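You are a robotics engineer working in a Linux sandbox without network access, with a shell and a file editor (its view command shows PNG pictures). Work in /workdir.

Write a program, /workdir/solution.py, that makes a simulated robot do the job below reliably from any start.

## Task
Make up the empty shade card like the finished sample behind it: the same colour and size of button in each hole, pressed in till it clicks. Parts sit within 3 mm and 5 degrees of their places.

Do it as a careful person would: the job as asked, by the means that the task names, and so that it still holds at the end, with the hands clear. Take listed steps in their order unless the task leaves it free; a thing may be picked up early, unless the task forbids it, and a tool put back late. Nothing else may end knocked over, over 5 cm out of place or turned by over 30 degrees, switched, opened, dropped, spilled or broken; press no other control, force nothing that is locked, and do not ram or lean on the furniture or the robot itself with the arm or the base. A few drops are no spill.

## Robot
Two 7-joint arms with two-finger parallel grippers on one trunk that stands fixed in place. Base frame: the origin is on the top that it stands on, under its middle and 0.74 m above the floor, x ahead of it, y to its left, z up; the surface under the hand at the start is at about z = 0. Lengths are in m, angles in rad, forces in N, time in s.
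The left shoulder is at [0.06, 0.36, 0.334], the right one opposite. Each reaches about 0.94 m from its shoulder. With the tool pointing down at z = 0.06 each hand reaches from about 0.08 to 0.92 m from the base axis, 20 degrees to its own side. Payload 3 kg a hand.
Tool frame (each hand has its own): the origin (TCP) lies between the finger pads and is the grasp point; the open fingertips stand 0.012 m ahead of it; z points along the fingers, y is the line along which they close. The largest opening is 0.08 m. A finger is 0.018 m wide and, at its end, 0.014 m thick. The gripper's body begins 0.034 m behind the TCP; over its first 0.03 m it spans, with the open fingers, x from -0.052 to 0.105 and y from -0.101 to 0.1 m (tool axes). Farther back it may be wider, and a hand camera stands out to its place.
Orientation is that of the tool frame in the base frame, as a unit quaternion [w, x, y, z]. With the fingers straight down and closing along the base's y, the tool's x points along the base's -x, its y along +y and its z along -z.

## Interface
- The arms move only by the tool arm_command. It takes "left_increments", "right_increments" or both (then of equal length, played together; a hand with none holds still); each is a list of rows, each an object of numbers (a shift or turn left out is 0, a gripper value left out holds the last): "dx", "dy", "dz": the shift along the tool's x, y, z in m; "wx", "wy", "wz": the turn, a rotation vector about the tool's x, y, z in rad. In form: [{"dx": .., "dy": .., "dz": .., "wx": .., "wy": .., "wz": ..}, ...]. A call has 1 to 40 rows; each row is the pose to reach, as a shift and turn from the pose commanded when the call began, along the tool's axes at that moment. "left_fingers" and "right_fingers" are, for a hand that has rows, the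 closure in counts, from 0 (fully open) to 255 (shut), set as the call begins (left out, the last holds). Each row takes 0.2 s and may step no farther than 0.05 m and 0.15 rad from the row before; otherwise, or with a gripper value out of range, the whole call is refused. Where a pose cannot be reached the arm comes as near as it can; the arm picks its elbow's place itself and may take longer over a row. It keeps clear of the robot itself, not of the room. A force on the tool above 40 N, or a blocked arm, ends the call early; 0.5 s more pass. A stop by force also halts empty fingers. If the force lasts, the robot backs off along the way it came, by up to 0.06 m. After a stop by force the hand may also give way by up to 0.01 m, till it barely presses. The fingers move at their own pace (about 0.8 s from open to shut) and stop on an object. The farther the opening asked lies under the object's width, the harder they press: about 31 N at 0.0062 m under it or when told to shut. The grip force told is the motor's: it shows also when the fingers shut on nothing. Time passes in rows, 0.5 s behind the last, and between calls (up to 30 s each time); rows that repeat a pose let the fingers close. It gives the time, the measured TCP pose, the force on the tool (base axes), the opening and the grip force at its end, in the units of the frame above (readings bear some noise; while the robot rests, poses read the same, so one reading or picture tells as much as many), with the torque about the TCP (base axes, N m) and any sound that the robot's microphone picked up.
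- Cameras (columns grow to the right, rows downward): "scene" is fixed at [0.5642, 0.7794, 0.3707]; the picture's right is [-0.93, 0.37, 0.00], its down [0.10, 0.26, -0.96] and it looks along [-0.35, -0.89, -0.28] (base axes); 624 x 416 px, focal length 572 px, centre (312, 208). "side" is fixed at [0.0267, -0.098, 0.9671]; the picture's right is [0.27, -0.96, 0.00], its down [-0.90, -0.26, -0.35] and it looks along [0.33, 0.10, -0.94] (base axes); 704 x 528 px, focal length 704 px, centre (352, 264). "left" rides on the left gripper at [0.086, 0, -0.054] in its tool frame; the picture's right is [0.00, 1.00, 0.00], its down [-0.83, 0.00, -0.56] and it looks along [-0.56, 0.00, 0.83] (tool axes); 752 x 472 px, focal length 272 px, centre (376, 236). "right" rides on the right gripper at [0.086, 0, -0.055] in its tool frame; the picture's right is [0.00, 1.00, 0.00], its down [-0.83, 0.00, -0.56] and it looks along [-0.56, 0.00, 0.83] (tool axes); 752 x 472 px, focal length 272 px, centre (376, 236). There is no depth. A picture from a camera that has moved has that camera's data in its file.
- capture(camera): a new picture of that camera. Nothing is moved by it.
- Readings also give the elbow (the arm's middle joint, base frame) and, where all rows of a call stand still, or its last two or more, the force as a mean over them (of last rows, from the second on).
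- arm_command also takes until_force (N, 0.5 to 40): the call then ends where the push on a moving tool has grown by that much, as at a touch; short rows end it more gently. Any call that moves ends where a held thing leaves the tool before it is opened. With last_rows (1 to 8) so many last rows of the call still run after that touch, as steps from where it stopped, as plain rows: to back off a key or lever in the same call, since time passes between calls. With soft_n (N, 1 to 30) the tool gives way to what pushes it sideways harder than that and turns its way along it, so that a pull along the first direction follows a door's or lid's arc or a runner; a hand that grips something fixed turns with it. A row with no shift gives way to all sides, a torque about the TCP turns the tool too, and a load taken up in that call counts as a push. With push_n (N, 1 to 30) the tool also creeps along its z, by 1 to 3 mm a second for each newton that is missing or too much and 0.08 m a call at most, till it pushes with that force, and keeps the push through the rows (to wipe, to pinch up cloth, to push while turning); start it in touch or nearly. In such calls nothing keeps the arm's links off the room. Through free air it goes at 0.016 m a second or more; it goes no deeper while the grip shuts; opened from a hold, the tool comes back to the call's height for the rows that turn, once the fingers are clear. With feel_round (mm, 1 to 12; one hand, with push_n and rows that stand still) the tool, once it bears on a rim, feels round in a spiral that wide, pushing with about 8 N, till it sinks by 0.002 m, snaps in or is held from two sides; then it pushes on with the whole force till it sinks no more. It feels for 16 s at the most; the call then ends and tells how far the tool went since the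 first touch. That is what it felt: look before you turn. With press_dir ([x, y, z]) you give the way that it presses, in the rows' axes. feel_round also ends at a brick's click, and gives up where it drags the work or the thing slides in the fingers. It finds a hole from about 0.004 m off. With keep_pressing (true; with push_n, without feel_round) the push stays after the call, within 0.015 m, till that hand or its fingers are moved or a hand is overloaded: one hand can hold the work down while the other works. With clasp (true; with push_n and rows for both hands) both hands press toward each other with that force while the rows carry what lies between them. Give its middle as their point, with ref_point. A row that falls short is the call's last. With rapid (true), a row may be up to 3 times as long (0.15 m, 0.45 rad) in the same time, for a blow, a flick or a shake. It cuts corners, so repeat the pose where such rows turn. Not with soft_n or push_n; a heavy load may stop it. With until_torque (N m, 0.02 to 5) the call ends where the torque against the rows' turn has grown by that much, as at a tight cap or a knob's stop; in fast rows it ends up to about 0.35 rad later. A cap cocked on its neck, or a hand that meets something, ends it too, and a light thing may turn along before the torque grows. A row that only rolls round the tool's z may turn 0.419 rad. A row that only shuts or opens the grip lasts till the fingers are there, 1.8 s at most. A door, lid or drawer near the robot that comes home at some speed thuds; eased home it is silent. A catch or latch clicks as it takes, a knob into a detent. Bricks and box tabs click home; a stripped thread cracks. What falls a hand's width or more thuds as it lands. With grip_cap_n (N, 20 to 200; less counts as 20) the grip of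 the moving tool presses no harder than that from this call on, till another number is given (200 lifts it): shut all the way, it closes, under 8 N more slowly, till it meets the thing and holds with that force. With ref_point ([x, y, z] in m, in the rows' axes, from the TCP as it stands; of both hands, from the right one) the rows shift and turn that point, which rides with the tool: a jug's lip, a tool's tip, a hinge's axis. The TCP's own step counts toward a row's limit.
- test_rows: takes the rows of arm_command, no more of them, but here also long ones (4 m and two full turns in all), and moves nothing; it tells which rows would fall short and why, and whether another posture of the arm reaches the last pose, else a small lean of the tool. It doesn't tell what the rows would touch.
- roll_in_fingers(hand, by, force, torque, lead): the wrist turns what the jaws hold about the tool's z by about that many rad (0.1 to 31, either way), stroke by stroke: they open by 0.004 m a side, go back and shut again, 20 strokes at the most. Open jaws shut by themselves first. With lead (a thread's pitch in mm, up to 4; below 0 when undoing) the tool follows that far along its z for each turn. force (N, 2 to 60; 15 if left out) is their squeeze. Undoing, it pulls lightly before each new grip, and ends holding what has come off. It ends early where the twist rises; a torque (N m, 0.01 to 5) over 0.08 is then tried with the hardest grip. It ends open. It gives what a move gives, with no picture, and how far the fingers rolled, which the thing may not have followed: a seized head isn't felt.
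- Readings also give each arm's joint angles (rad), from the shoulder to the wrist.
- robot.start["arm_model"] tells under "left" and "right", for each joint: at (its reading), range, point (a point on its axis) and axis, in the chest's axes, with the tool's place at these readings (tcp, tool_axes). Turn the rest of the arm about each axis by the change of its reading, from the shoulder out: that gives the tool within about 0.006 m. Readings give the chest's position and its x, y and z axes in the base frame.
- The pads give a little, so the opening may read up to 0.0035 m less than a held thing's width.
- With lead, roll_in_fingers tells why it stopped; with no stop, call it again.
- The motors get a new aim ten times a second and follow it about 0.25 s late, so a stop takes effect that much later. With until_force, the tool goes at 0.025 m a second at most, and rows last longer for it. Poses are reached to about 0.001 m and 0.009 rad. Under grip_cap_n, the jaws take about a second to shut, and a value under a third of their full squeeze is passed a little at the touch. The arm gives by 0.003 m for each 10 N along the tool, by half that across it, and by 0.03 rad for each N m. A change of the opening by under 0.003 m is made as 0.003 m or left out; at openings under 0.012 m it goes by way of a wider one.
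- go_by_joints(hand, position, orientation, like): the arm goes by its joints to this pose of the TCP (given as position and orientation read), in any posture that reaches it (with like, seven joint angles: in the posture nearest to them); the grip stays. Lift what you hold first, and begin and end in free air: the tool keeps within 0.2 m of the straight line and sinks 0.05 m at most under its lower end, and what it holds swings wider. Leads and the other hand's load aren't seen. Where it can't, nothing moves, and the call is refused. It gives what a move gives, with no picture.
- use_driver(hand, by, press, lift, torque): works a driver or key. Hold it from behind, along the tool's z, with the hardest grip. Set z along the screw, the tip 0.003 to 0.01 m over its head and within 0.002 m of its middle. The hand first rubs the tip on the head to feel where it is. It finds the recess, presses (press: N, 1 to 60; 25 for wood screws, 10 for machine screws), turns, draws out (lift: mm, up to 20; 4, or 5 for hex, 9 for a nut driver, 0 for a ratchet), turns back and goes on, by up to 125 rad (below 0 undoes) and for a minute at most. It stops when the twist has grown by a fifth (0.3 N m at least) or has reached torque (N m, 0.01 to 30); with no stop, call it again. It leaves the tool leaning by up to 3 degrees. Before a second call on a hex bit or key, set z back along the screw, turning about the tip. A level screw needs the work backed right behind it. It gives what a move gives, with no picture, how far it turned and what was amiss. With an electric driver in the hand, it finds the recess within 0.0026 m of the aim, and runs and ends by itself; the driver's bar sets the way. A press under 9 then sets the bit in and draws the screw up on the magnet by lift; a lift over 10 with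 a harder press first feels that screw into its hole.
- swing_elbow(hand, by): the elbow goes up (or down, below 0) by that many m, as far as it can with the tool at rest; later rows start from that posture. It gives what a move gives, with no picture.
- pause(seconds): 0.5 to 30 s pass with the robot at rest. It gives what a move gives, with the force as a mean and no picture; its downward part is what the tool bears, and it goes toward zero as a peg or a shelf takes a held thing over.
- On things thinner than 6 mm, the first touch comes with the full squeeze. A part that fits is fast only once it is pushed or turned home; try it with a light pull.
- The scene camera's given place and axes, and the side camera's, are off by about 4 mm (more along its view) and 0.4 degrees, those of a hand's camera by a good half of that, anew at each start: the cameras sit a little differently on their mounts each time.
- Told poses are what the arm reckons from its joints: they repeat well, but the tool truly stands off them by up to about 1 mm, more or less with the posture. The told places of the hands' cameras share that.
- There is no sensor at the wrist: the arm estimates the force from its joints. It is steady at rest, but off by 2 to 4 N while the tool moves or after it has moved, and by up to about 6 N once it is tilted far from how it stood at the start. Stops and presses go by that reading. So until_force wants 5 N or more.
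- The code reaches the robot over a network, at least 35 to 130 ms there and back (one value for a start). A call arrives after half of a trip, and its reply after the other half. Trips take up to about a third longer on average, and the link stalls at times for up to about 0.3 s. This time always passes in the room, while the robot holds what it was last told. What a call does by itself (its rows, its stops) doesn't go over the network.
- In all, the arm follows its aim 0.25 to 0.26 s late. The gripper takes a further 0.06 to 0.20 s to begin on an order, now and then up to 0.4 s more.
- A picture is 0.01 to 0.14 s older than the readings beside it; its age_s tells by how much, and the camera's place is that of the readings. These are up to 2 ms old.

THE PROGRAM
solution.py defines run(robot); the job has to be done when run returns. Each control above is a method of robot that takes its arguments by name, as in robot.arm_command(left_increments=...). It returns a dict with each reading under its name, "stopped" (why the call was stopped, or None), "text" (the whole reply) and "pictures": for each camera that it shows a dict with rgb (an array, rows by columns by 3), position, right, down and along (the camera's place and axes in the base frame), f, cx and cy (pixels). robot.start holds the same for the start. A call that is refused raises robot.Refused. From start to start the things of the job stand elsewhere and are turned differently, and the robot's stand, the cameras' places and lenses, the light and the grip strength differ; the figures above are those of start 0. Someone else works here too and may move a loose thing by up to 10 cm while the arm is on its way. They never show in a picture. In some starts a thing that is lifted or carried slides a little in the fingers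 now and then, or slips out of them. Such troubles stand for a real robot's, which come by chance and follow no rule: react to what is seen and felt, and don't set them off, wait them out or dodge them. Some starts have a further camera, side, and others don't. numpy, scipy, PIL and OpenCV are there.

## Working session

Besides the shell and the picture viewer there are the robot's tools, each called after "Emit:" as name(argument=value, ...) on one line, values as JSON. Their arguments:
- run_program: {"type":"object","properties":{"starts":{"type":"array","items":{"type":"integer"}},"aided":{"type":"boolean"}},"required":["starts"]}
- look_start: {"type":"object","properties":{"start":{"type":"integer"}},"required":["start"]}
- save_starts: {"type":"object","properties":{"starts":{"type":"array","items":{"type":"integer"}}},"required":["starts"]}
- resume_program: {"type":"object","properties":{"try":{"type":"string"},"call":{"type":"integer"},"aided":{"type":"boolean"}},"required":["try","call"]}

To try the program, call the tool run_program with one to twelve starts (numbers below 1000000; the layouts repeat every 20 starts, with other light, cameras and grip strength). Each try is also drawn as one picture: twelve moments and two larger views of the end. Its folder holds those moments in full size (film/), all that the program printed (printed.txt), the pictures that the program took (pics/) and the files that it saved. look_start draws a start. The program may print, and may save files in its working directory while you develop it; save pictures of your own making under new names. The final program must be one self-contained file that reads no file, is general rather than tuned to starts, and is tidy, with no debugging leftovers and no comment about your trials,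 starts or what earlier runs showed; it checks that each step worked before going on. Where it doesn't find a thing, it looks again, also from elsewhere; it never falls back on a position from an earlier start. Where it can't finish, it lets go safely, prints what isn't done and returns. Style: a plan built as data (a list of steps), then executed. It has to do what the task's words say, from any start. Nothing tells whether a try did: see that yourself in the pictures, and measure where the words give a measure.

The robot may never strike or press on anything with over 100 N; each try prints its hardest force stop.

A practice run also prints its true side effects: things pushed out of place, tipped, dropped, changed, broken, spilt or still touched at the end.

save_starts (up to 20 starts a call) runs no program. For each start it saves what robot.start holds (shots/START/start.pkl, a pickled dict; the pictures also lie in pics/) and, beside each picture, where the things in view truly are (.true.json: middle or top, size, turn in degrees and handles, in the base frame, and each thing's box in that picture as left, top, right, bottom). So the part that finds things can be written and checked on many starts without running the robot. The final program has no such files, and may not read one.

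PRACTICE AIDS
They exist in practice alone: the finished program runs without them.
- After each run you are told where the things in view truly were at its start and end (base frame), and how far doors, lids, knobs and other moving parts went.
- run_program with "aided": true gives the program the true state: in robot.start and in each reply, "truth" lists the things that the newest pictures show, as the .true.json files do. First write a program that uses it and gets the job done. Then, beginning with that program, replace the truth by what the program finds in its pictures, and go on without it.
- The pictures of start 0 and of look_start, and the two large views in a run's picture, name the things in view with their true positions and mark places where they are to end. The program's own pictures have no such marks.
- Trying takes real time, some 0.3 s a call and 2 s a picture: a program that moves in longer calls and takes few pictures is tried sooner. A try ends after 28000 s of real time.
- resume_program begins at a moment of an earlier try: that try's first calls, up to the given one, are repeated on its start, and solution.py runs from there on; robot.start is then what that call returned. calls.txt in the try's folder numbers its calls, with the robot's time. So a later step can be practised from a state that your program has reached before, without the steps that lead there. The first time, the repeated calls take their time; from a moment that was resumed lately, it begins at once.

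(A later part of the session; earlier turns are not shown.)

```bash
cd /workdir && wc -l src/* && ls runs
```

```text
  164 src/a_head.py
  466 src/b_vision.py
  152 src/c_arm.py
  220 src/d_bench.py
  470 src/e_job.py
   51 src/f_plan.py
 1523 total
002_start0
003_start0
004_start0
005_start7
006_start7
007_start22
007_start23
007_start28
007_start34
008_start21
009_start42
009_start43
009_start44
009_start45
009_start51
009_start52
010_start60
010_start65
010_start66
010_start67
010_start68
010_start69
010_start78
011_start81
011_start84
011_start92
011_start93
012_start84
013_start81
013_start93
```

```bash
cd /workdir && cat src/a_head.py src/c_arm.py src/d_bench.py
```

```text
"""Make up the empty shade card like the finished sample.

The hand cameras are calibrated on the card's eyelets and the sample is read.
For each hole the matching button is then taken from its block, lined up with
the eyelet in one picture, and pressed in until the snap is heard.

A thing on the table has a place (x, y, yaw). A hand has a pose (x, y, z, yaw,
lean): at yaw = lean = 0 it points down with its camera on the robot's side,
and a positive lean tips it about its closing axis so that the camera rises.
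"""
from collections import Counter
from contextlib import suppress
from dataclasses import dataclass, field, replace
from functools import cached_property, lru_cache
from itertools import islice, permutations, product

import cv2
import numpy as np
from scipy.optimize import least_squares
from scipy.spatial.transform import Rotation

# The buttons. A button's origin is the middle of its head's underside.
SIZES = {"small": 0.018, "medium": 0.023, "large": 0.028}
HEAD, DOME, CHAMFER, DOME_SHARE = 0.008, 0.010, 0.0009, 0.79
SHANK, SHANK_RADIUS = 0.007, 0.0028
PROUD = 0.001  # how high a button stands in its hole until it snaps
# Hue and its spread in degrees, and the least saturation.
COLOURS = {"pink": (333, 19, 0.30), "teal": (168, 26, 0.33),
           "purple": (262, 24, 0.20), "orange": (27, 12, 0.64)}

# The cards, with the header along +y. Cells count row by row from the header.
CARD_HALF, CARD_TOP = np.array([0.110, 0.095]), 0.014
PITCH = np.array([0.048, 0.047])
CELLS = np.array([(-0.066, 0.0305) + PITCH * (column, -row)
                  for row in range(3) for column in range(4)])
HEADER = np.array(list(product(np.linspace(-0.095, 0.095, 14), np.linspace(0.065, 0.086, 5))))
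EYELET_RADIUS = 0.0063
SAMPLE_LEAN, SAMPLE_MIDDLE, SAMPLE_TOP = np.radians(60), 0.101, 0.184
SAMPLE_FRONT, SAMPLE_BACK = -0.065, 0.088

# The wooden blocks that the buttons stand in.
BLOCK_HALF, BLOCK_TOP = np.array([0.105, 0.050]), 0.012
BLOCK_SWAY = 0.075  # the radius at which a sliding block's friction acts
SOCKETS = np.array(list(product((-0.084, -0.028, 0.028, 0.084), (-0.029, 0.029))))

# The robot.
FULL_OPENING, FINGERTIP, FINGER_THICKNESS, PAD_GIVE = 0.08, 0.012, 0.014, 0.0015
SHOULDERS = {"left": np.array([0.06, 0.36]), "right": np.array([0.06, -0.36])}
UP = np.array([0.0, 0.0, 1.0])


class Trouble(Exception):
    """A step did not work; the message tells what was seen or felt."""


class OutOfReach(Trouble):
    """There is no clear way for a hand to a place."""


# ---------------------------------------------------------------- geometry

def wrap(angle):
    return (angle + np.pi) % (2 * np.pi) - np.pi


def length(vectors):
    return np.linalg.norm(vectors, axis=-1)


def bearing(vector):
    return np.arctan2(vector[1], vector[0])


def heading(angle):
    return np.stack([np.cos(angle), np.sin(angle)], axis=-1)


def circle(count):
    return heading(np.arange(count) * 2 * np.pi / count)


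def turn(axes, *angles):
    return Rotation.from_euler(axes, angles if len(angles) > 1 else angles[0]).as_matrix()


def cheapest_first(options):
    """Options that begin with their cost, sorted, without the impossible ones."""
    return sorted((option for option in options if option[0] < np.inf), key=lambda option: option[0])


def lifted(xy, z):
    xy = np.asarray(xy, float)
    return np.concatenate([xy, np.broadcast_to(z, xy.shape[:-1])[..., None]], axis=-1)


def to_base(place, xy):
    c, s = heading(place[2])
    return np.asarray(xy) @ np.array([[c, s], [-s, c]]) + place[:2]


def to_local(place, xy):
    c, s = heading(place[2])
    return (np.asarray(xy)[..., :2] - place[:2]) @ np.array([[c, -s], [s, c]])


def outside(place, half, xy):
    """How far points lie outside a rectangle (negative inside)."""
    return (np.abs(to_local(place, xy)) - half).max(axis=-1)


def lattice(*ranges):
    return np.stack(np.meshgrid(*ranges, indexing="ij"), axis=-1)


def box_points(low, high, step):
    sides = [np.linspace(a, b, int(np.ceil(abs(b - a) / step)) + 1) for a, b in zip(low, high)]
    return lattice(*sides).reshape(-1, len(sides))


def fit_place(local, seen):
    """The place that best carries local points onto seen ones."""
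    a, b = local - local.mean(0), seen - seen.mean(0)
    yaw = np.arctan2((a[:, 0] * b[:, 1] - a[:, 1] * b[:, 0]).sum(), (a * b).sum())
    return np.r_[seen.mean(0) - to_base(np.r_[0, 0, yaw], local.mean(0)), yaw]


def tool_axes(pose):
    return turn("ZY", pose[3], pose[4] + np.pi)


def finger_boxes(opening):
    """Pads, necks and roots of both fingers, as corner pairs in tool axes."""
    inner = opening / 2
    parts = [(0.009, 0.0, FINGER_THICKNESS, FINGERTIP, -0.008),
             (0.010, 0.008, 0.027, -0.008, -0.026),
             (0.011, 0.011, 0.028, -0.026, -0.045)]
    return [((-half, side * (inner + near), front), (half, side * (inner + far), back))
            for half, near, far, front, back in parts for side in (1, -1)]


@lru_cache
def hand_points(opening):
    """Points that fill the fingers, the gripper's body and its camera."""
    body = [((-0.032, -0.103, -0.034), (0.032, 0.103, -0.11)),
            ((-0.052, -0.025, -0.034), (0.105, 0.025, -0.08)),
            ((-0.055, -0.055, -0.11), (0.055, 0.055, -0.22))]
    return np.vstack([box_points(*box, 0.005) for box in finger_boxes(opening)]
                     + [box_points(*box, 0.016) for box in body])


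def button_points(diameter, shank=False):
    """Points whose convex hull is a button, in its own axes."""
    radius = diameter / 2
    rings = [(radius - CHAMFER, 0.0), (radius, CHAMFER), (radius, HEAD - CHAMFER),
             (radius - CHAMFER, HEAD), (0.3 * radius, DOME - 0.0003)]
    if shank:
        rings += [(SHANK_RADIUS, CHAMFER - SHANK), (SHANK_RADIUS - CHAMFER, -SHANK)]
    return np.vstack([lifted(circle(64) * r, z) for r, z in rings])


def nearest_size(diameter):
    return min(SIZES, key=lambda name: abs(SIZES[name] - diameter))


# ------------------------------------------------------------------ moving

@dataclass
class Load:
    """A held button: its origin in tool axes, the lean that holds it upright, the grip's width."""
    colour: str
    size: str
    offset: np.ndarray
    lean: float
    width: float
    square: bool = True  # whether it is held well enough to go into a hole


def between(start, waypoints, step, turn_step):
    """Poses along straight lines through the waypoints, no farther apart than the steps."""
    poses = []
    for goal in waypoints:
        change = goal - start
        count = max(length(change[:3]) / step, length(change[3:]) / turn_step, 1)
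        poses += list(np.linspace(start, goal, int(np.ceil(count)) + 1)[1:])
        start = goal
    return poses


def raised(pose, by):
    return pose + (0, 0, by, 0, 0)


def backed(pose, by):
    """A pose drawn back along its fingers."""
    return pose - np.r_[tool_axes(pose)[:, 2] * by, 0, 0]


def shifted(pose, ahead, aside):
    """A pose moved level, away from its camera and to the left of that."""
    return np.r_[to_base(pose[[0, 1, 3]], (ahead, aside)), pose[2:]]


def pose_at(point, offset, yaw, lean):
    """The pose that brings the spot at offset in the tool to a point."""
    pose = np.r_[point, yaw, lean]
    return pose - np.r_[tool_axes(pose) @ offset, 0, 0]


def at_least(pose, z):
    return raised(pose, max(0.0, z - pose[2]))


class Arm:
    """One arm, moved by absolute poses."""

    def __init__(self, robot, name, sounds):
        self.robot, self.name, self.sounds = robot, name, sounds
        self.shoulder = SHOULDERS[name]
        self.side = np.sign(self.shoulder[1])
        self.mount = np.zeros(6)
        self.load = None
        self.note(robot.start)
        self.aim, self.aim_axes = self.position, self.axes
        self.pose = np.r_[self.position, bearing(self.axes[:, 1]) - np.pi / 2, 0.0]

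    def note(self, reply):
        w, x, y, z = reply[f"{self.name}_orientation"]
        self.axes = Rotation.from_quat([x, y, z, w]).as_matrix()
        self.position = np.array(reply[f"{self.name}_position"])
        self.opening = reply[f"{self.name}_width"]
        self.squeeze = reply[f"{self.name}_gripper_force"]
        if reply.get("heard"):
            self.sounds.append(reply["heard"])

    def rows(self, poses):
        rows = []
        for pose in poses:
            shift = (pose[:3] - self.aim) @ self.aim_axes
            twist = Rotation.from_matrix(self.aim_axes.T @ tool_axes(pose)).as_rotvec()
            rows.append(dict(zip(("dx", "dy", "dz", "wx", "wy", "wz"), np.r_[shift, twist].tolist())))
        return {f"{self.name}_increments": rows}

    def can_follow(self, waypoints):
        try:
            reply = self.robot.test_rows(**self.rows(between(self.pose, waypoints, 0.3, 0.8)))
        except self.robot.Refused:
            return False
        return "short" not in reply["text"]

    def move(self, *waypoints, opening=None, step=0.04, **options):
        """Go through the waypoints; a stop ends the move. Returns the last reply."""
        if opening is not None:
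            closure = 255 * (1 - opening / FULL_OPENING)
            options[f"{self.name}_fingers"] = int(np.clip(round(closure), 0, 255))
        poses = between(self.pose, waypoints or [self.pose], step, 0.135)
        for first in range(0, len(poses), 22):
            part = poses[first:first + 22]
            reply = self.robot.arm_command(**self.rows(part), **options)
            self.note(reply)
            self.follow_aim(part, reply["stopped"])
            if reply["stopped"]:
                break
        return reply

    def follow_aim(self, poses, stopped):
        """Keep track of the commanded pose, which the next rows are counted from."""
        def twist_from(pose):
            return Rotation.from_matrix(tool_axes(pose).T @ self.axes).as_rotvec()

        goal = poses[-1]
        miss, twist = self.position - goal[:3], twist_from(goal)
        if stopped or length(miss) > 0.0025 or length(twist) > 0.025:
            reached = min([self.pose, *poses], key=lambda pose: length(twist_from(pose)))
            self.pose = np.r_[self.position, reached[3:]]
            self.aim, self.aim_axes = self.position, self.axes
        else:
            self.pose = goal
            self.aim = goal[:3] + 0.4 * miss
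            self.aim_axes = tool_axes(goal) @ Rotation.from_rotvec(0.4 * twist).as_matrix()

    def go(self, *waypoints, **options):
        """Move through free air, and make sure that the hand arrives."""
        reply = self.move(*waypoints, **options)
        if self.load and self.opening < self.load.width / 2:
            self.load = None
            raise Trouble("the button slipped out of the fingers")
        if not reply["stopped"] and length(self.position - waypoints[-1][:3]) > 0.003:
            reply = self.move(waypoints[-1])
        if reply["stopped"] or length(self.position - waypoints[-1][:3]) > 0.006:
            raise Trouble(f"the {self.name} hand did not arrive: {reply['stopped'] or 'fell short'}")

    def gripped_size(self):
        """The size of button that the fingers are shut on, or None."""
        size = nearest_size(self.opening + PAD_GIVE)
        fits = abs(self.opening + PAD_GIVE - SIZES[size]) < 0.002
        return size if fits and self.squeeze > 10 else None

    def let_go(self):
        self.load = None
        self.move(opening=max(self.opening + 0.0055, 0.014))

    def load_frame(self):
        """Origin and axes of the held button."""
        return (self.position + self.axes @ self.load.offset,
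                self.axes @ turn("Y", np.pi - self.load.lean))

    def look(self, leave_out=()):
        picture = self.robot.capture(camera=self.name)["pictures"][self.name]
        boxes = [*finger_boxes(self.opening), ((-0.03, -0.1, -0.042), (0.02, 0.1, -0.1))]
        in_the_way = [self.position + box_points(*box, 1.0) @ self.axes.T for box in boxes]
        if self.load:
            origin, axes = self.load_frame()
            in_the_way.append(origin + button_points(SIZES[self.load.size], True) @ axes.T)
        return View(picture, self.mount, [*in_the_way, *leave_out])


# ------------------------------------------------------------ the workplace

CRUISE, ABOVE_ALL = 0.06, 0.23
GRIP_HEIGHT = FINGERTIP + 0.001  # of the TCP over a button's origin
HUB = np.array([0.33, 0.0])
NEAREST, FARTHEST = 0.272, 0.77  # a hand's working range from its own shoulder
PILLARS = [(SHOULDERS["left"], 0.094), (SHOULDERS["right"], 0.094), (np.array([0.0, 0.005]), 0.08)]
TALL_GAP, LOW_GAP = 0.012, 0.001
WIDEST_SWING = 2.3  # of the hand's yaw from the line to its shoulder
LEANS = np.arange(-0.3, 0.7, 0.15)
PLAY, TIGHT_PLAY = 0.014, 0.008  # how much wider than a button the fingers open


def hand_at(pose, opening):
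    return pose[:3] + hand_points(opening) @ tool_axes(pose).T


def dragged(block, pin, shift):
    """Where a block trails to when the button at pin is drawn along by shift."""
    place, local, step = block.copy(), to_local(block, pin), shift / 6
    for count in range(1, 7):
        lever = to_base(place, local) - place[:2]
        place[2] += (lever[0] * step[1] - lever[1] * step[0]) / (lever @ lever + BLOCK_SWAY ** 2)
        place[:2] += pin + count * step - to_base(place, local)
    return place


class Bench:
    """What is known of the things on the table, and the room that they leave."""

    def __init__(self):
        self.card = self.sample = None
        self.blocks = []
        self.stock = []
        self.wanted = {}
        self.filled = set()
        self.bare = np.zeros(TABLE.shape[:2], bool)

    def hole(self, cell):
        return lifted(to_base(self.card, CELLS[cell]), CARD_TOP)

    def open_cells(self):
        return [cell for cell in self.wanted if cell not in self.filled]

    def slabs(self):
        blocks = [(place, BLOCK_HALF, BLOCK_TOP) for place in self.blocks]
        return blocks + ([] if self.card is None else [(self.card, CARD_HALF, CARD_TOP)])

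    def buttons(self):
        """The loose buttons and those in the card."""
        return self.stock + [Button(colour, SIZES[size], self.hole(cell), measured=True)
                             for cell, (size, colour) in self.wanted.items() if cell in self.filled]

    def note(self, view):
        """Take in a view of the table; tells whether it showed the card."""
        self.note_blocks(view)
        self.bare |= bare_table(view)
        card = find_card(view)
        if card is not None:
            self.card = card
        return card is not None

    def note_stray(self, button):
        """Add a button that was found astray, levelled if it rests on its shank or face."""
        ground, middle = self.ground(button.middle[None])[0], button.middle
        if button.tilt < 0.35:
            z = min((SHANK, ground + SHANK, ground + PROUD / 2), key=lambda z: abs(z - button.origin[2]))
            button.origin, button.axis = lifted(middle[:2], z), UP
        elif button.tilt > 2.4:
            z = min((DOME, ground + DOME), key=lambda z: abs(z - button.origin[2]))
            button.origin, button.axis = lifted(middle[:2], z), -UP
        self.stock = [b for b in self.stock if length(b.middle - middle) > 0.015] + [button]

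    def note_blocks(self, view):
        """Bring the blocks that a view shows, and the buttons in them, up to date."""
        buttons = standing_buttons(view, BLOCK_TOP)
        for block in find_blocks(view):
            if not view.shows(lifted(to_base(block, SOCKETS * 1.2), BLOCK_TOP)).all():
                continue
            before = [b for b in self.blocks if length(b[:2] - block[:2]) < 0.16]
            self.stock = [button for button in self.stock
                          if all(outside(b, BLOCK_HALF, button.origin) > 0 for b in [block, *before])]
            self.blocks = [b for b in self.blocks if length(b[:2] - block[:2]) >= 0.16] + [block]
            for socket in to_base(block, SOCKETS):
                here = [b for b in buttons if length(b.origin[:2] - socket) < 0.009]
                if here:
                    self.stock.append(here[0])
                elif not socket_is_empty(view, socket):
                    self.stock.append(Button("spare", SIZES["large"], lifted(socket, BLOCK_TOP)))

    def button_for(self, cell):
        """The button in stock that is likeliest to be the one for a cell, or None."""
        size, colour = self.wanted[cell]
        matches = [b for b in self.stock if b.colour == colour and (b.size == size or not b.measured)]
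        return min(matches, key=lambda b: abs(b.diameter - SIZES[size]), default=None)

    def lacking(self):
        """The colours of which fewer buttons are in stock than the open holes need."""
        needed = [self.wanted[cell][1] for cell in self.open_cells()]
        return Counter(needed) - Counter(button.colour for button in self.stock)

    def ground(self, points):
        """The height of the table, block or card under or right beside each point."""
        return np.max([top * (outside(place, half, points) < 0.002) for place, half, top in self.slabs()], axis=0)

    def tall_gap(self, points):
        """The gaps between points and the sample or the robot's pillars."""
        gaps = [length(points[:, :2] - centre) - radius for centre, radius in PILLARS]
        if self.sample is None:
            gaps.append(points[:, 2] - SAMPLE_TOP)
        else:
            across, depth = to_local(self.sample, points).T
            middle, axes = sample_face(self.sample)
            gaps.append(np.max([np.abs(across) - CARD_HALF[0], depth - SAMPLE_BACK,
                                SAMPLE_FRONT - depth, points[:, 2] - SAMPLE_TOP,
                                (points - middle) @ axes[:, 2] - DOME - 0.004], axis=0))
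        return np.min(gaps, axis=0)

    def button_gap(self, points, apart_from):
        """The least gap between points and the buttons other than the one at a spot."""
        points = points[points[:, 2] < 0.045]
        gaps = [np.maximum(length(points[:, :2] - button.origin[:2]) - SIZES[button.size] / 2,
                           points[:, 2] - button.origin[2] - DOME)
                for button in self.buttons() if length(button.origin[:2] - apart_from[:2]) > 0.008]
        return np.min(gaps, initial=1.0)

    def cluttered(self, xy):
        """Which spots may hold things of unknown height."""
        index = np.round((xy - TABLE[0, 0]) / TABLE_STEP).astype(int)
        known = self.bare[tuple(np.clip(index, 0, np.array(self.bare.shape) - 1).T)]
        for place, half, _ in self.slabs():
            known |= outside(place, half, xy) < 0.02
        return ~known

    def awkwardness(self, arm, pose, opening, origin):
        """A cost for a pose of the hand at the button at origin; infinite without room."""
        radial = origin[:2] - arm.shoulder
        swing = abs(pose[3] - bearing(radial))
        if swing > WIDEST_SWING or not NEAREST < length(radial) < FARTHEST:
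            return np.inf
        points = hand_at(pose, opening)
        tall, low = self.tall_gap(points).min(), self.button_gap(points, origin)
        over_clutter = points[self.cluttered(points[:, :2]), 2]
        if (tall < TALL_GAP or low < LOW_GAP or (points[:, 2] - self.ground(points)).min() < -0.002
                or (over_clutter < 0.045).sum() > 3):
            return np.inf
        return (0.5 * swing + 3 * abs(length(radial) - 0.42) + 40 * max(0, 0.04 - tall)
                + 150 * max(0, 0.007 - low) + 15 * (over_clutter < 0.12).sum() / len(points))

    def poses_for(self, arm, origin, offset, lean, opening):
        """(cost, pose) for the ways to bring a spot of the hand, at offset, to origin."""
        yaws = bearing(origin[:2] - arm.shoulder) + arm.side * np.arange(-2.1, 1.3, 0.15)
        poses = [pose_at(origin, offset, yaw, lean) for yaw in yaws]
        return cheapest_first((self.awkwardness(arm, pose, opening, origin), pose) for pose in poses)

    def toppled_grips(self, arm, button):
        """(cost, pose, upright lean, skew) for the ways to grip a tilted button across its head."""
        radial, found = bearing(button.origin[:2] - arm.shoulder), []
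        opening = SIZES[button.size] + TIGHT_PLAY
        for side, skew, lean in product((0, np.pi), (0, 0.25, -0.25, 0.6, -0.6, 1.0, -1.0), LEANS):
            yaw = radial + wrap(bearing(button.axis) + side + skew - radial)
            pose = pose_at(button.middle, UP * (FINGERTIP - 0.0027), yaw, lean)
            cost = self.awkwardness(arm, pose, opening, button.origin)
            if cost < np.inf:
                points = hand_at(pose, opening)
                pose = raised(pose, max(0, 0.001 - (points[:, 2] - self.ground(points)).min()))
                upright = lean - np.arctan2(button.axis[:2] @ heading(yaw), button.axis[2])
                found.append((cost + 6 * abs(skew) + 2 * abs(upright), pose, upright, skew))
        return cheapest_first(found)

    def open_spots(self, arm):
        """Spots of bare table within an arm's reach, the roomiest first."""
        free = self.bare & (self.ground(TABLE) == 0)
        room = cv2.distanceTransform(free.astype(np.uint8), cv2.DIST_L2, 3)[::20, ::20].ravel() * TABLE_STEP
        spots = TABLE[::20, ::20].reshape(-1, 2)
        room = np.minimum(room, self.tall_gap(lifted(spots, 0.05)) - 0.08)
        costs = 0.1 * length(spots - HUB) - np.minimum(room, 0.06)
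        usable = (room > 0.02) & (np.abs(length(spots - arm.shoulder) - 0.5) < 0.2) & (length(spots - HUB) < 0.38)
        return spots[usable][costs[usable].argsort()]

    def drags(self, button, cell):
        """(cost, spare, shift) for the ways to draw a button's block to where a hand has room."""
        block = min(self.blocks, key=lambda place: outside(place, BLOCK_HALF, button.origin))
        spares = [b for b in self.stock if b.colour == "spare"
                  and outside(block, BLOCK_HALF, [b.origin, button.origin]).max() < 0]
        shoulders = [s for s in SHOULDERS.values() if length(self.hole(cell)[:2] - s) > NEAREST]
        footprint = box_points(-BLOCK_HALF, BLOCK_HALF, 0.02)
        found = []
        for spare, way, distance in product(spares, circle(24), np.arange(0.02, 0.11, 0.01)):
            place = dragged(block, spare.origin[:2], way * distance)
            spot = to_base(place, to_local(block, button.origin))
            covered = to_base(place, footprint)
            if (self.tall_gap(lifted([spot], 0.08))[0] > 0.085
                    and any(NEAREST + 0.01 < length(spot - s) < FARTHEST for s in shoulders)
                    and self.tall_gap(lifted(covered, 0.0)).min() > 0.005):
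                overlap = max(0, 0.008 - outside(self.card, CARD_HALF, covered).min())
                cost = distance + 4 * overlap + 2 * self.cluttered(covered).mean()
                found.append((cost, spare, way * distance))
        return cheapest_first(found)

    def routes(self, arm, goal, opening):
        """Lists of waypoints to a goal that keep the hand clear, the shortest first."""
        def gate(pose, z):
            way = HUB - pose[:2]
            return at_least(pose + np.r_[way * min(1, 0.12 / (length(way) + 1e-6)), 0, 0, 0], z)

        def gap(pose):
            return self.tall_gap(hand_at(pose, opening)).min()

        start = arm.pose
        leave = [raised(start, 0.012), at_least(start, CRUISE)] if start[2] < CRUISE - 0.012 else []
        arrive = [at_least(goal, CRUISE), goal] if goal[2] < CRUISE - 0.005 else [goal]
        needed = min(TALL_GAP, gap(start)) - 0.002
        for middle in ([], *([gate(start, z), gate(goal, z)] for z in (CRUISE, 0.15, ABOVE_ALL)),
                       [at_least(start, ABOVE_ALL), at_least(goal, ABOVE_ALL)]):
            route = leave + middle + arrive
            if all(gap(pose) > needed for pose in between(start, route, 0.015, 0.12)):
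                yield route
```

```bash
cd /workdir && cat src/e_job.py src/f_plan.py
```

```text
# ------------------------------------------------------------------ the job

HOVER = 0.034  # from this far short of its goal the camera sees past the fingers and their load
OVERVIEWS = [(0.40, 0.13, 0.26, 0, 0.42), (0.34, 0.13, 0.26, 0, 0.55), (0.40, -0.13, 0.26, 0, 0.42),
             (0.34, -0.13, 0.26, 0, 0.55), (0.47, 0.0, 0.30, 0, 0.45), (0.36, 0.0, 0.34, 0, 0.5)]
PARKED = (0.42, 0.38, 0.56, 0, 0)
MEETING = np.array([0.42, 0.0, 0.36])
# Where to feel for a hole, in mm along and across the camera's view.
TRIES = [(0, 0), (-1.5, 0), (1.5, 0), (0, 1.3), (0, -1.3), (-3, 0), (3, 0), (-4.5, 0), (4.5, 0)]


def mirrored(pose, side):
    return np.array(pose) * (1, side, 1, side, 1)


class Job:
    """The actions that the plan is made of. Each raises Trouble where it did not work."""

    def __init__(self, robot):
        self.sounds = []
        self.arms = {name: Arm(robot, name, self.sounds) for name in SHOULDERS}
        self.bench = Bench()
        self.active = None
        self.drawn = []

    def name(self, cell):
        return "the {} {} button".format(*self.bench.wanted[cell])

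    # Getting about

    def park(self, arm):
        if arm is self.active and (arm.pose[2] < ABOVE_ALL or arm.side * arm.pose[1] < 0):
            self.travel(arm, [np.r_[HUB + (0.04, arm.side * 0.1), ABOVE_ALL, 0.0, 0.0]])
        arm.go(mirrored(PARKED, arm.side), opening=FULL_OPENING)
        if arm is self.active:
            self.active = None

    def clear_hands(self):
        for arm in self.arms.values():
            self.park(arm)

    def engage(self, arm):
        """Give the table to one arm; the other waits high up at its own side."""
        if arm is not self.active:
            if self.active:
                self.park(self.active)
            self.active = arm
            arm.go(mirrored(OVERVIEWS[0], arm.side))

    def travel(self, arm, goals, hover=0.0, opening=None):
        """Go to hover at the first of the goals that can be reached, and return that goal."""
        self.engage(arm)
        for goal in goals[:8]:
            for route in islice(self.bench.routes(arm, backed(goal, hover), opening or arm.opening), 3):
                if arm.can_follow([*route, goal]):
                    if opening and arm.pose[2] < CRUISE - 0.012:
                        arm.go(route.pop(0))
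                    arm.go(*route, opening=opening)
                    return goal
        raise OutOfReach(f"the {arm.name} hand finds no clear way")

    def change_cost(self, arm):
        return 0.0 if arm is self.active else 1.5

    # Looking

    def overviews(self, arm):
        """Views of the table, each from another spot, beginning on the side where the hand is."""
        self.engage(arm)
        side = np.copysign(1, arm.pose[1])
        for pose in OVERVIEWS:
            if length(arm.pose - mirrored(pose, side)) > 0.01:
                self.travel(arm, [mirrored(pose, side)], opening=None if arm.load else FULL_OPENING)
            yield arm.look()

    def survey(self, hand):
        """Find the card and the blocks; returns the view that showed the card."""
        for view in self.overviews(self.arms[hand]):
            if self.bench.note(view):
                return view
        raise Trouble("the empty card is not in sight")

    def take_stock(self):
        """Look on from other spots until enough buttons of each colour have been seen."""
        views = self.overviews(self.active)
        while self.bench.lacking() and (view := next(views, None)):
            self.bench.note(view)

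    def read_sample(self, hand):
        """Read the sample until two views agree on each of its cells."""
        arm, bench = self.arms[hand], self.bench
        readings = []
        for across, back in ((0, 0), (0, 0), (0.05, 0.02), (-0.05, 0.02), (0.14, 0.05), (-0.14, 0.05)):
            if bench.sample is None:
                pose = np.array([0.42 - back, bench.card[1] + across, ABOVE_ALL, 0.0, -0.3])
            else:
                pose = np.r_[to_base(bench.sample, (across, -0.075 - back)), 0.215,
                             bench.sample[2] + np.pi / 2, -0.35]
            self.travel(arm, [pose], opening=FULL_OPENING)
            view = arm.look()
            place = find_sample(view)
            if place is not None:
                bench.sample = place
                readings += read_sample_cells(view, place).items()
                bench.wanted = dict(r for r in sorted(readings, key=readings.count) if readings.count(r) > 1)
                if len(bench.wanted) == len(CELLS):
                    return
        raise Trouble("the sample could not be read")

    def calibrate(self, hand):
        """Find how the hand's camera sits, from views of the eyelets at several turns."""
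        arm, bench = self.arms[hand], self.bench
        overview = self.survey(hand)
        middle = to_base(bench.card, CELLS.mean(axis=0))
        radial = middle - arm.shoulder
        middle = middle + radial / length(radial) * max(0.015, 0.33 - length(radial))
        views = []
        for swing, z in ((1.1, 0.10), (0.3, 0.07), (-0.6, 0.10)):
            yaw = bearing(radial) + arm.side * swing
            self.travel(arm, [np.r_[middle + share * (HUB - middle), z + 0.05 * share, yaw, 0.0]
                              for share in (0, 0.5, 1)], opening=FULL_OPENING)
            views.append(arm.look())
        mount, card, misfit = fit_mount(views, bench.card)
        DEBUG('calib', hand, np.round(mount * 1e3, 1), np.round(card, 4), round(misfit, 2))
        if misfit > 0.7 or length(mount[:3]) > 0.015 or length(mount[3:]) > 0.025:
            raise Trouble(f"the {hand} camera's views of the card do not agree")
        arm.mount, bench.card = mount, card
        bench.note_blocks(overview.set_mount(mount))

    def shows_filled(self, view, cell):
        top = self.bench.hole(cell) + lifted(circle(8) * 0.005, HEAD)
        return view.covers(view.masks[self.bench.wanted[cell][1]], top).mean() > 0.2

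    def card_eyelets(self, view):
        """The open holes that a close view shows, if the card still lies where it did."""
        bench = self.bench
        eyelets = {c: xy for c, xy in find_eyelets(view, bench.card).items() if c not in bench.filled}
        agree = []
        for cell in range(len(CELLS)):
            hole = bench.hole(cell)
            if cell in bench.filled and view.shows_disc(hole + UP * HEAD, 0.007):
                agree.append(self.shows_filled(view, cell))
            elif view.shows_disc(hole, 0.012) and length(hole - view.position) < 0.17:
                agree.append(cell in eyelets or cell in bench.filled)
        share = header_share(view, bench.card)
        DEBUG('card', sum(agree), len(agree), share)
        if agree.count(False) > len(agree) // 6 or (share is not None and share < 0.3):
            return {}
        return eyelets

    def examine(self, colour, spot):
        """Look at a spot from close by and from several sides; the button there, or None."""
        bench, views = self.bench, []
        ways = cheapest_first((cost + self.change_cost(arm), arm, pose) for arm in self.arms.values()
                              for cost, pose in bench.poses_for(arm, spot, UP * 0.06, 0.0, FULL_OPENING))
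        others = [button.origin + button_points(SIZES[button.size]) for button in bench.buttons()
                  if button.colour == colour and length(button.middle - spot) > 0.015]
        for _, arm, pose in ways[:1]:
            for shift in ((0.025, 0.055), (0.07, 0), (0.025, -0.055), (0, 0), (-0.03, 0)):
                with suppress(OutOfReach):
                    if len(views) < 3:
                        self.travel(arm, [shifted(pose, *shift)], opening=FULL_OPENING)
                        views.append(arm.look(leave_out=others))
        return fit_stray(views, colour, spot)

    def search(self, cell):
        """Look all over the table for a button that is not where it should be."""
        bench, colour = self.bench, self.bench.wanted[cell][1]
        explained, views = [button.middle for button in bench.stock if button.colour == colour], []
        for view in self.overviews(self.active):
            bench.note(view)
            in_card = [bench.hole(filled) + UP * HEAD / 2 for filled in bench.filled]
            for spot in [spot for earlier in views for spot in low_patches(view, earlier, colour)]:
                if all(length(spot - other) > 0.015 for other in explained + in_card) \
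                        and not bench.cluttered(spot[None, :2])[0]:
                    explained.append(spot)
                    button = self.examine(colour, spot)
                    DEBUG('stray', np.round(spot, 3), button and (np.round(button.origin + .0015 * button.axis, 4), round(np.degrees(button.tilt)), round(bearing(button.axis), 2), round(button.diameter, 4)), TRUTH(*bench.wanted[cell]))
                    if button:
                        return bench.note_stray(button)
            views.append(view)
        raise Trouble(f"{self.name(cell)} is not in sight")

    def inspect(self):
        """Open the cells again in which no view shows a button of the right colour."""
        unseen = set(self.bench.filled)
        for view in self.overviews(self.active):
            if self.bench.note(view):
                unseen = {cell for cell in unseen if not self.shows_filled(view, cell)}
            if not unseen:
                return
        self.bench.filled -= unseen

    # Taking buttons

    def ways_to_take(self, button, cell=None):
        """(cost, arm, poses) for the arms that can take a standing button, and bring it to a cell."""
        bench, ways, width = self.bench, [], SIZES[button.size]
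        for arm, lean in product(self.arms.values(), (0.0, -0.2)):
            offset = UP * (GRIP_HEIGHT + 0.009 * abs(lean))
            puts = takes = bench.poses_for(arm, button.origin, offset, lean, width + self.play(button))
            if takes and cell is not None:
                puts = bench.poses_for(arm, bench.hole(cell), offset, lean, width + 0.004)
            if puts:
                cost = takes[0][0] + puts[0][0] + 20 * abs(lean) + self.change_cost(arm)
                ways.append((cost, arm, [pose for _, pose in takes]))
        return cheapest_first(ways)

    def play(self, button):
        return PLAY if button.origin[2] == BLOCK_TOP else TIGHT_PLAY

    def approach(self, button, cell=None):
        """Hover over a standing button and look at it; returns the pose that grips it."""
        for _, arm, poses in self.ways_to_take(button, cell):
            with suppress(OutOfReach):
                pose = self.travel(arm, poses, HOVER, SIZES[button.size] + self.play(button))
                break
        else:
            raise OutOfReach(f"the {button.colour} button is out of reach")
        seen = measure_button(arm.look(), button)
        if seen is None:
            self.bench.stock.remove(button)
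            self.survey(arm.name)
            raise Trouble(f"the {button.colour} button is no longer where it was")
        DEBUG('seen', arm.name, np.round(pose, 2), button.colour, seen[1], np.round((seen[0] - button.origin) * 1e3, 1))
        shift = (seen[0] - button.origin) * (1, 1, 0)
        button.origin, button.diameter = button.origin + shift, seen[1]
        return pose + np.r_[shift, 0, 0]

    def grip(self, pose, opening):
        arm = self.active
        arm.go(at_least(pose, arm.pose[2] - 0.01), raised(pose, 0.018), opening=opening)
        arm.go(pose, until_force=12)
        arm.move(opening=0.0)

    def grip_standing(self, button, pose):
        """Shut the fingers on a standing button, which also tells its size for sure."""
        self.grip(pose, SIZES[button.size] + self.play(button))
        size = self.active.gripped_size()
        if size is None:
            self.active.let_go()
            raise Trouble(f"the fingers did not close on the {button.colour} button")
        button.diameter, button.measured = SIZES[size], True

    def fetch(self, cell, button):
        """Take a standing button, if it turns out to be the one for the cell."""
        bench = self.bench
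        try:
            pose = self.approach(button, cell)
        except OutOfReach:
            return self.make_room(cell, button)
        if button is bench.button_for(cell):
            arm = self.active
            bench.stock.remove(button)
            self.grip_standing(button, pose)
            if button.kind == bench.wanted[cell]:
                offset = (button.origin - arm.position) @ arm.axes * (1, 0, 1)
                arm.load = Load(button.colour, button.size, offset, pose[4], arm.opening)
            else:
                arm.let_go()
                bench.stock.append(button)

    def fetch_toppled(self, cell, button):
        """Take a button that lies tilted or on its edge, leaning the hand to suit."""
        bench, size, ways = self.bench, self.bench.wanted[cell][0], []
        for arm in self.arms.values():
            for cost, pose, upright, skew in bench.toppled_grips(arm, button)[:10]:
                offset = (button.origin - pose[:3]) @ tool_axes(pose) * (1, 0, 1)
                square = (abs(skew) < 0.3 and abs(upright) < 0.35 and bool(
                    bench.poses_for(arm, bench.hole(cell), offset, upright, SIZES[size] + 0.004)))
                load = Load(button.colour, size, offset, upright, 0.0, square)
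                ways.append((cost + self.change_cost(arm) + 4 * (not square), arm, pose, load))
        bench.stock.remove(button)
        for cost, arm, pose, load in cheapest_first(ways):
            with suppress(OutOfReach):
                self.travel(arm, [pose], HOVER, SIZES[size] + TIGHT_PLAY)
                DEBUG('toppled', arm.name, round(cost, 1), np.round(pose, 2), round(load.lean, 2), load.square)
                self.grip(pose, SIZES[size] + TIGHT_PLAY)
                load.square &= arm.gripped_size() == size
                return self.take_up(load)
        raise OutOfReach(f"there is no room to grip {self.name(cell)}")

    def fetch_upturned(self, cell, button):
        """Take a button that lies on its face by the shank, and pass it to the other hand."""
        offset, opening = UP * (FINGERTIP + 0.0015), 2 * SHANK_RADIUS + TIGHT_PLAY
        ways = cheapest_first((cost + self.change_cost(arm), arm, pose) for arm in self.arms.values()
                              for cost, pose in self.bench.poses_for(arm, button.origin, offset, 0.0, opening))
        self.bench.stock.remove(button)
        if not ways:
            raise OutOfReach(f"there is no room to grip {self.name(cell)}")
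        giver = ways[0][1]
        self.grip(self.travel(giver, [pose for _, arm, pose in ways if arm is giver], HOVER, opening), opening)
        self.take_up(Load(button.colour, self.bench.wanted[cell][0], offset, np.pi, 0.0, square=False))
        self.hand_over()

    def take_up(self, load):
        arm = self.active
        DEBUG('take', arm.opening, arm.squeeze)
        if arm.opening < 0.002 or arm.squeeze < 10:
            arm.let_go()
            raise Trouble(f"the fingers missed the {load.colour} button")
        arm.load = replace(load, width=arm.opening)

    def hand_over(self):
        """The hands meet tip to tip, and the free one takes the button by its head."""
        giver, load = self.active, self.active.load
        taker = next(arm for arm in self.arms.values() if arm is not giver)
        offset = UP * (GRIP_HEIGHT + 0.0005)
        self.travel(giver, [mirrored(OVERVIEWS[0], giver.side)])
        self.travel(giver, [pose_at(MEETING, load.offset, giver.side * np.pi / 2, np.pi / 2)])
        pose = pose_at(giver.load_frame()[0], offset, taker.side * np.pi / 2, np.pi / 2)
        try:
            taker.go(backed(pose, 0.12), backed(pose, 0.025), opening=SIZES[load.size] + PLAY)
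            taker.go(pose, until_force=12)
            taker.move(opening=0.0)
            DEBUG('handover', taker.opening, np.round((taker.position - pose[:3]) * 1e3, 1))
            if taker.gripped_size() != load.size:
                raise Trouble(f"the {taker.name} hand did not get hold of the {load.colour} button")
            taker.load, self.active = Load(load.colour, load.size, offset, 0.0, taker.opening), taker
        finally:
            idle = giver if self.active is taker else taker
            idle.let_go()
            idle.move(backed(idle.pose, 0.1))
            self.park(idle)
        self.travel(taker, [mirrored(OVERVIEWS[0], taker.side)])

    # Blocks that stand too close to the robot

    def draw(self, spare, shift):
        """Slide a block over the table, with a spare button in it for a handle."""
        pose = self.approach(spare)
        self.grip_standing(spare, pose)
        arm, start = self.active, self.active.position
        arm.move(pose + np.r_[shift, 0.001, 0, 0], step=0.005, until_force=12)
        arm.let_go()
        return (arm.position - start)[:2]

    def make_room(self, cell, button):
        drags = self.bench.drags(button, cell)
        if not drags:
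            raise OutOfReach(f"{self.name(cell)} is out of reach")
        _, spare, shift = drags[0]
        shift = self.draw(spare, shift)
        self.drawn.append((spare.origin[:2] + shift, shift))
        self.survey(self.active.name)

    def put_blocks_back(self):
        while self.drawn:
            spot, shift = self.drawn[-1]
            for spare in [b for b in self.bench.stock if length(b.origin[:2] - spot) < 0.015]:
                self.draw(spare, -shift)
            self.drawn.pop()
            self.survey(self.active.name)

    # Putting buttons in

    def set_down(self):
        """Lay the held button on open table, as nearly upright as the hand can lean."""
        arm, load = self.active, self.active.load
        lean = np.clip(load.lean, LEANS[0], LEANS[-1])
        shape = button_points(SIZES[load.size], shank=True) @ turn("Y", lean - load.lean).T
        for spot in self.bench.open_spots(arm)[:12]:
            origin = lifted(spot, 0.001 - shape[:, 2].min())
            poses = self.bench.poses_for(arm, origin, load.offset, lean, SIZES[load.size] + TIGHT_PLAY)
            with suppress(OutOfReach):
                pose = self.travel(arm, [pose for _, pose in poses], hover=0.012)
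                DEBUG('set down', np.round(pose, 2), round(lean - load.lean, 2))
                arm.move(pose, step=0.002, until_force=6)
                return arm.let_go()
        raise OutOfReach("there is no open spot to lay the button down")

    def measure_load(self, view):
        """See where the button now sits in the fingers; a marked change is a slide downward."""
        arm, load = self.active, self.active.load
        origin, axes = arm.load_frame()
        score, pixel = match_rims(view, origin, axes, SIZES[load.size], (4, 16))
        ray = view.ray(pixel)
        below = view.position + ray * ((origin - view.position) @ axes[:, 0]) / (ray @ axes[:, 0])
        slide = below[2] - origin[2]
        DEBUG('load', round(score, 2), np.round((below - origin) @ arm.axes * 1e3, 1), np.round(load.offset * 1e3, 1), TRUTH(load.size, load.colour))
        seen = view.at_height(pixel, origin[2] + slide * (1.0 if slide < -0.0025 else 0.25))
        load.offset = (seen - arm.position) @ arm.axes

    def line_up(self, cell):
        """Carry the button over its hole and look at both; returns the pose that seats it."""
        arm, bench, load = self.active, self.bench, self.active.load
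        poses = bench.poses_for(arm, bench.hole(cell), load.offset, load.lean, SIZES[load.size] + 0.004)
        try:
            pose = self.travel(arm, [pose for _, pose in poses], HOVER)
        except OutOfReach:
            load.square = False
            raise
        view = arm.look()
        eyelets = self.card_eyelets(view)
        if cell not in eyelets:
            self.survey(arm.name)
            raise Trouble("the card is no longer where it was")
        DEBUG('eyelet', np.round(pose, 2), np.round((eyelets[cell] - bench.hole(cell)[:2]) * 1e3, 1))
        bench.card[:2] += eyelets[cell] - bench.hole(cell)[:2]
        self.measure_load(view)
        return np.r_[bench.hole(cell) - arm.axes @ load.offset, pose[3:]]

    def snapped(self):
        return any("snap" in sound for sound in self.sounds)

    def insert(self, cell):
        """Feel the held button's shank into its hole, press, and let go."""
        arm, bench, load = self.active, self.bench, self.active.load
        home = self.line_up(cell)
        clear = SHANK + 0.004
        for ahead, aside in np.array(TRIES) / 1000:
            aim = shifted(home, ahead, aside)
            arm.go(at_least(arm.pose, home[2] + clear), raised(aim, clear))
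            arm.move(raised(aim, -0.006), step=0.002, until_force=9)
            height = arm.position[2] - home[2]
            DEBUG('press', (float(ahead * 1e3), float(aside * 1e3)), np.round((arm.position - home[:3]) * 1e3, 1), self.snapped())
            if self.snapped() or -0.0045 < height < 0.003:
                break
        else:
            load.square = False
            raise Trouble(f"{self.name(cell)} does not go into its hole")
        arm.let_go()
        if self.snapped():
            bench.filled.add(cell)
        else:
            bench.stock.append(Button(load.colour, SIZES[load.size], bench.hole(cell) + UP * PROUD, True))

    def press_home(self, cell, button):
        """Press the button that stands in its hole with the shut fingers, till it snaps."""
        top = raised(self.approach(button), DOME)
        arm = self.active
        arm.go(raised(top, 0.005), raised(top, 0.005), opening=0.001)
        for force in (12, 22):
            arm.move(raised(top, -0.012), step=0.002, until_force=force)
            DEBUG('top', force, np.round((arm.position - top[:3]) * 1e3, 1), self.snapped())
            if self.snapped():
                self.bench.stock.remove(button)
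                return self.bench.filled.add(cell)
        self.bench.stock.remove(button)
        raise Trouble(f"{self.name(cell)} did not click")

    def fill(self, cell):
        """Get a cell's button home, from wherever and however it lies now."""
        bench = self.bench
        size, colour = bench.wanted[cell]
        for _ in range(12):
            button, load = bench.button_for(cell), self.active.load
            if load and load.square:
                self.insert(cell)
            elif load:
                self.set_down()
            elif button is None or (button.size != size and colour in bench.lacking()):
                self.search(cell)
            elif button.tilt == np.pi:
                self.fetch_upturned(cell, button)
            elif button.tilt > 0:
                self.fetch_toppled(cell, button)
            elif length(button.origin - bench.hole(cell)) < 0.004:
                self.press_home(cell, button)
            else:
                self.fetch(cell, button)
            if cell in bench.filled:
                return self.sounds.clear()
        raise Trouble(f"{self.name(cell)} is still not in")

    def empty_hand(self):
        if self.active and self.active.load:
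            self.set_down()


# ----------------------------------------------------------------- the plan

@dataclass
class Step:
    """An action of the Job, by name, and how often to try it."""
    action: str
    arguments: tuple = ()
    tries: int = 4


PREPARATION = [Step("clear_hands"), Step("survey", ("right",)), Step("read_sample", ("right",)),
               Step("calibrate", ("right",)), Step("calibrate", ("left",)), Step("take_stock")]
ROUNDS = 2


def work_plan(job):
    """The steps for the open holes: by hand, large buttons first, the hard-to-reach last."""
    def rank(cell):
        button = job.bench.button_for(cell)
        ways = job.ways_to_take(button, cell) if button else []
        return (job.change_cost(ways[0][1]) if ways else np.inf), -SIZES[job.bench.wanted[cell][0]]

    plan = []
    for cell in sorted(job.bench.open_cells(), key=rank):
        plan += [Step("fill", (cell,), tries=6), Step("empty_hand")]
    return plan + [Step("put_blocks_back"), Step("inspect")]


def carry_out(job, step, refused):
    """Try a step until it works; tells whether it did."""
    for _ in range(step.tries):
        try:
            DEBUG('STEP', step.action, step.arguments)
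            getattr(job, step.action)(*step.arguments)
            return True
        except (Trouble, refused) as trouble:
            DEBUG('TROUBLE', trouble)
            print(f"{step.action}: {trouble}")
    return False


def run(robot):
    job = Job(robot)
    prepared = all(carry_out(job, step, robot.Refused) for step in PREPARATION)
    for _ in range(ROUNDS):
        if prepared and job.bench.open_cells():
            for step in work_plan(job):
                carry_out(job, step, robot.Refused)
    carry_out(job, Step("clear_hands"), robot.Refused)
    missing = [job.name(cell) for cell in job.bench.open_cells()] if prepared else ["any button"]
    print("Not pressed in: " + ", ".join(missing) if missing else "All twelve buttons clicked home.")
```

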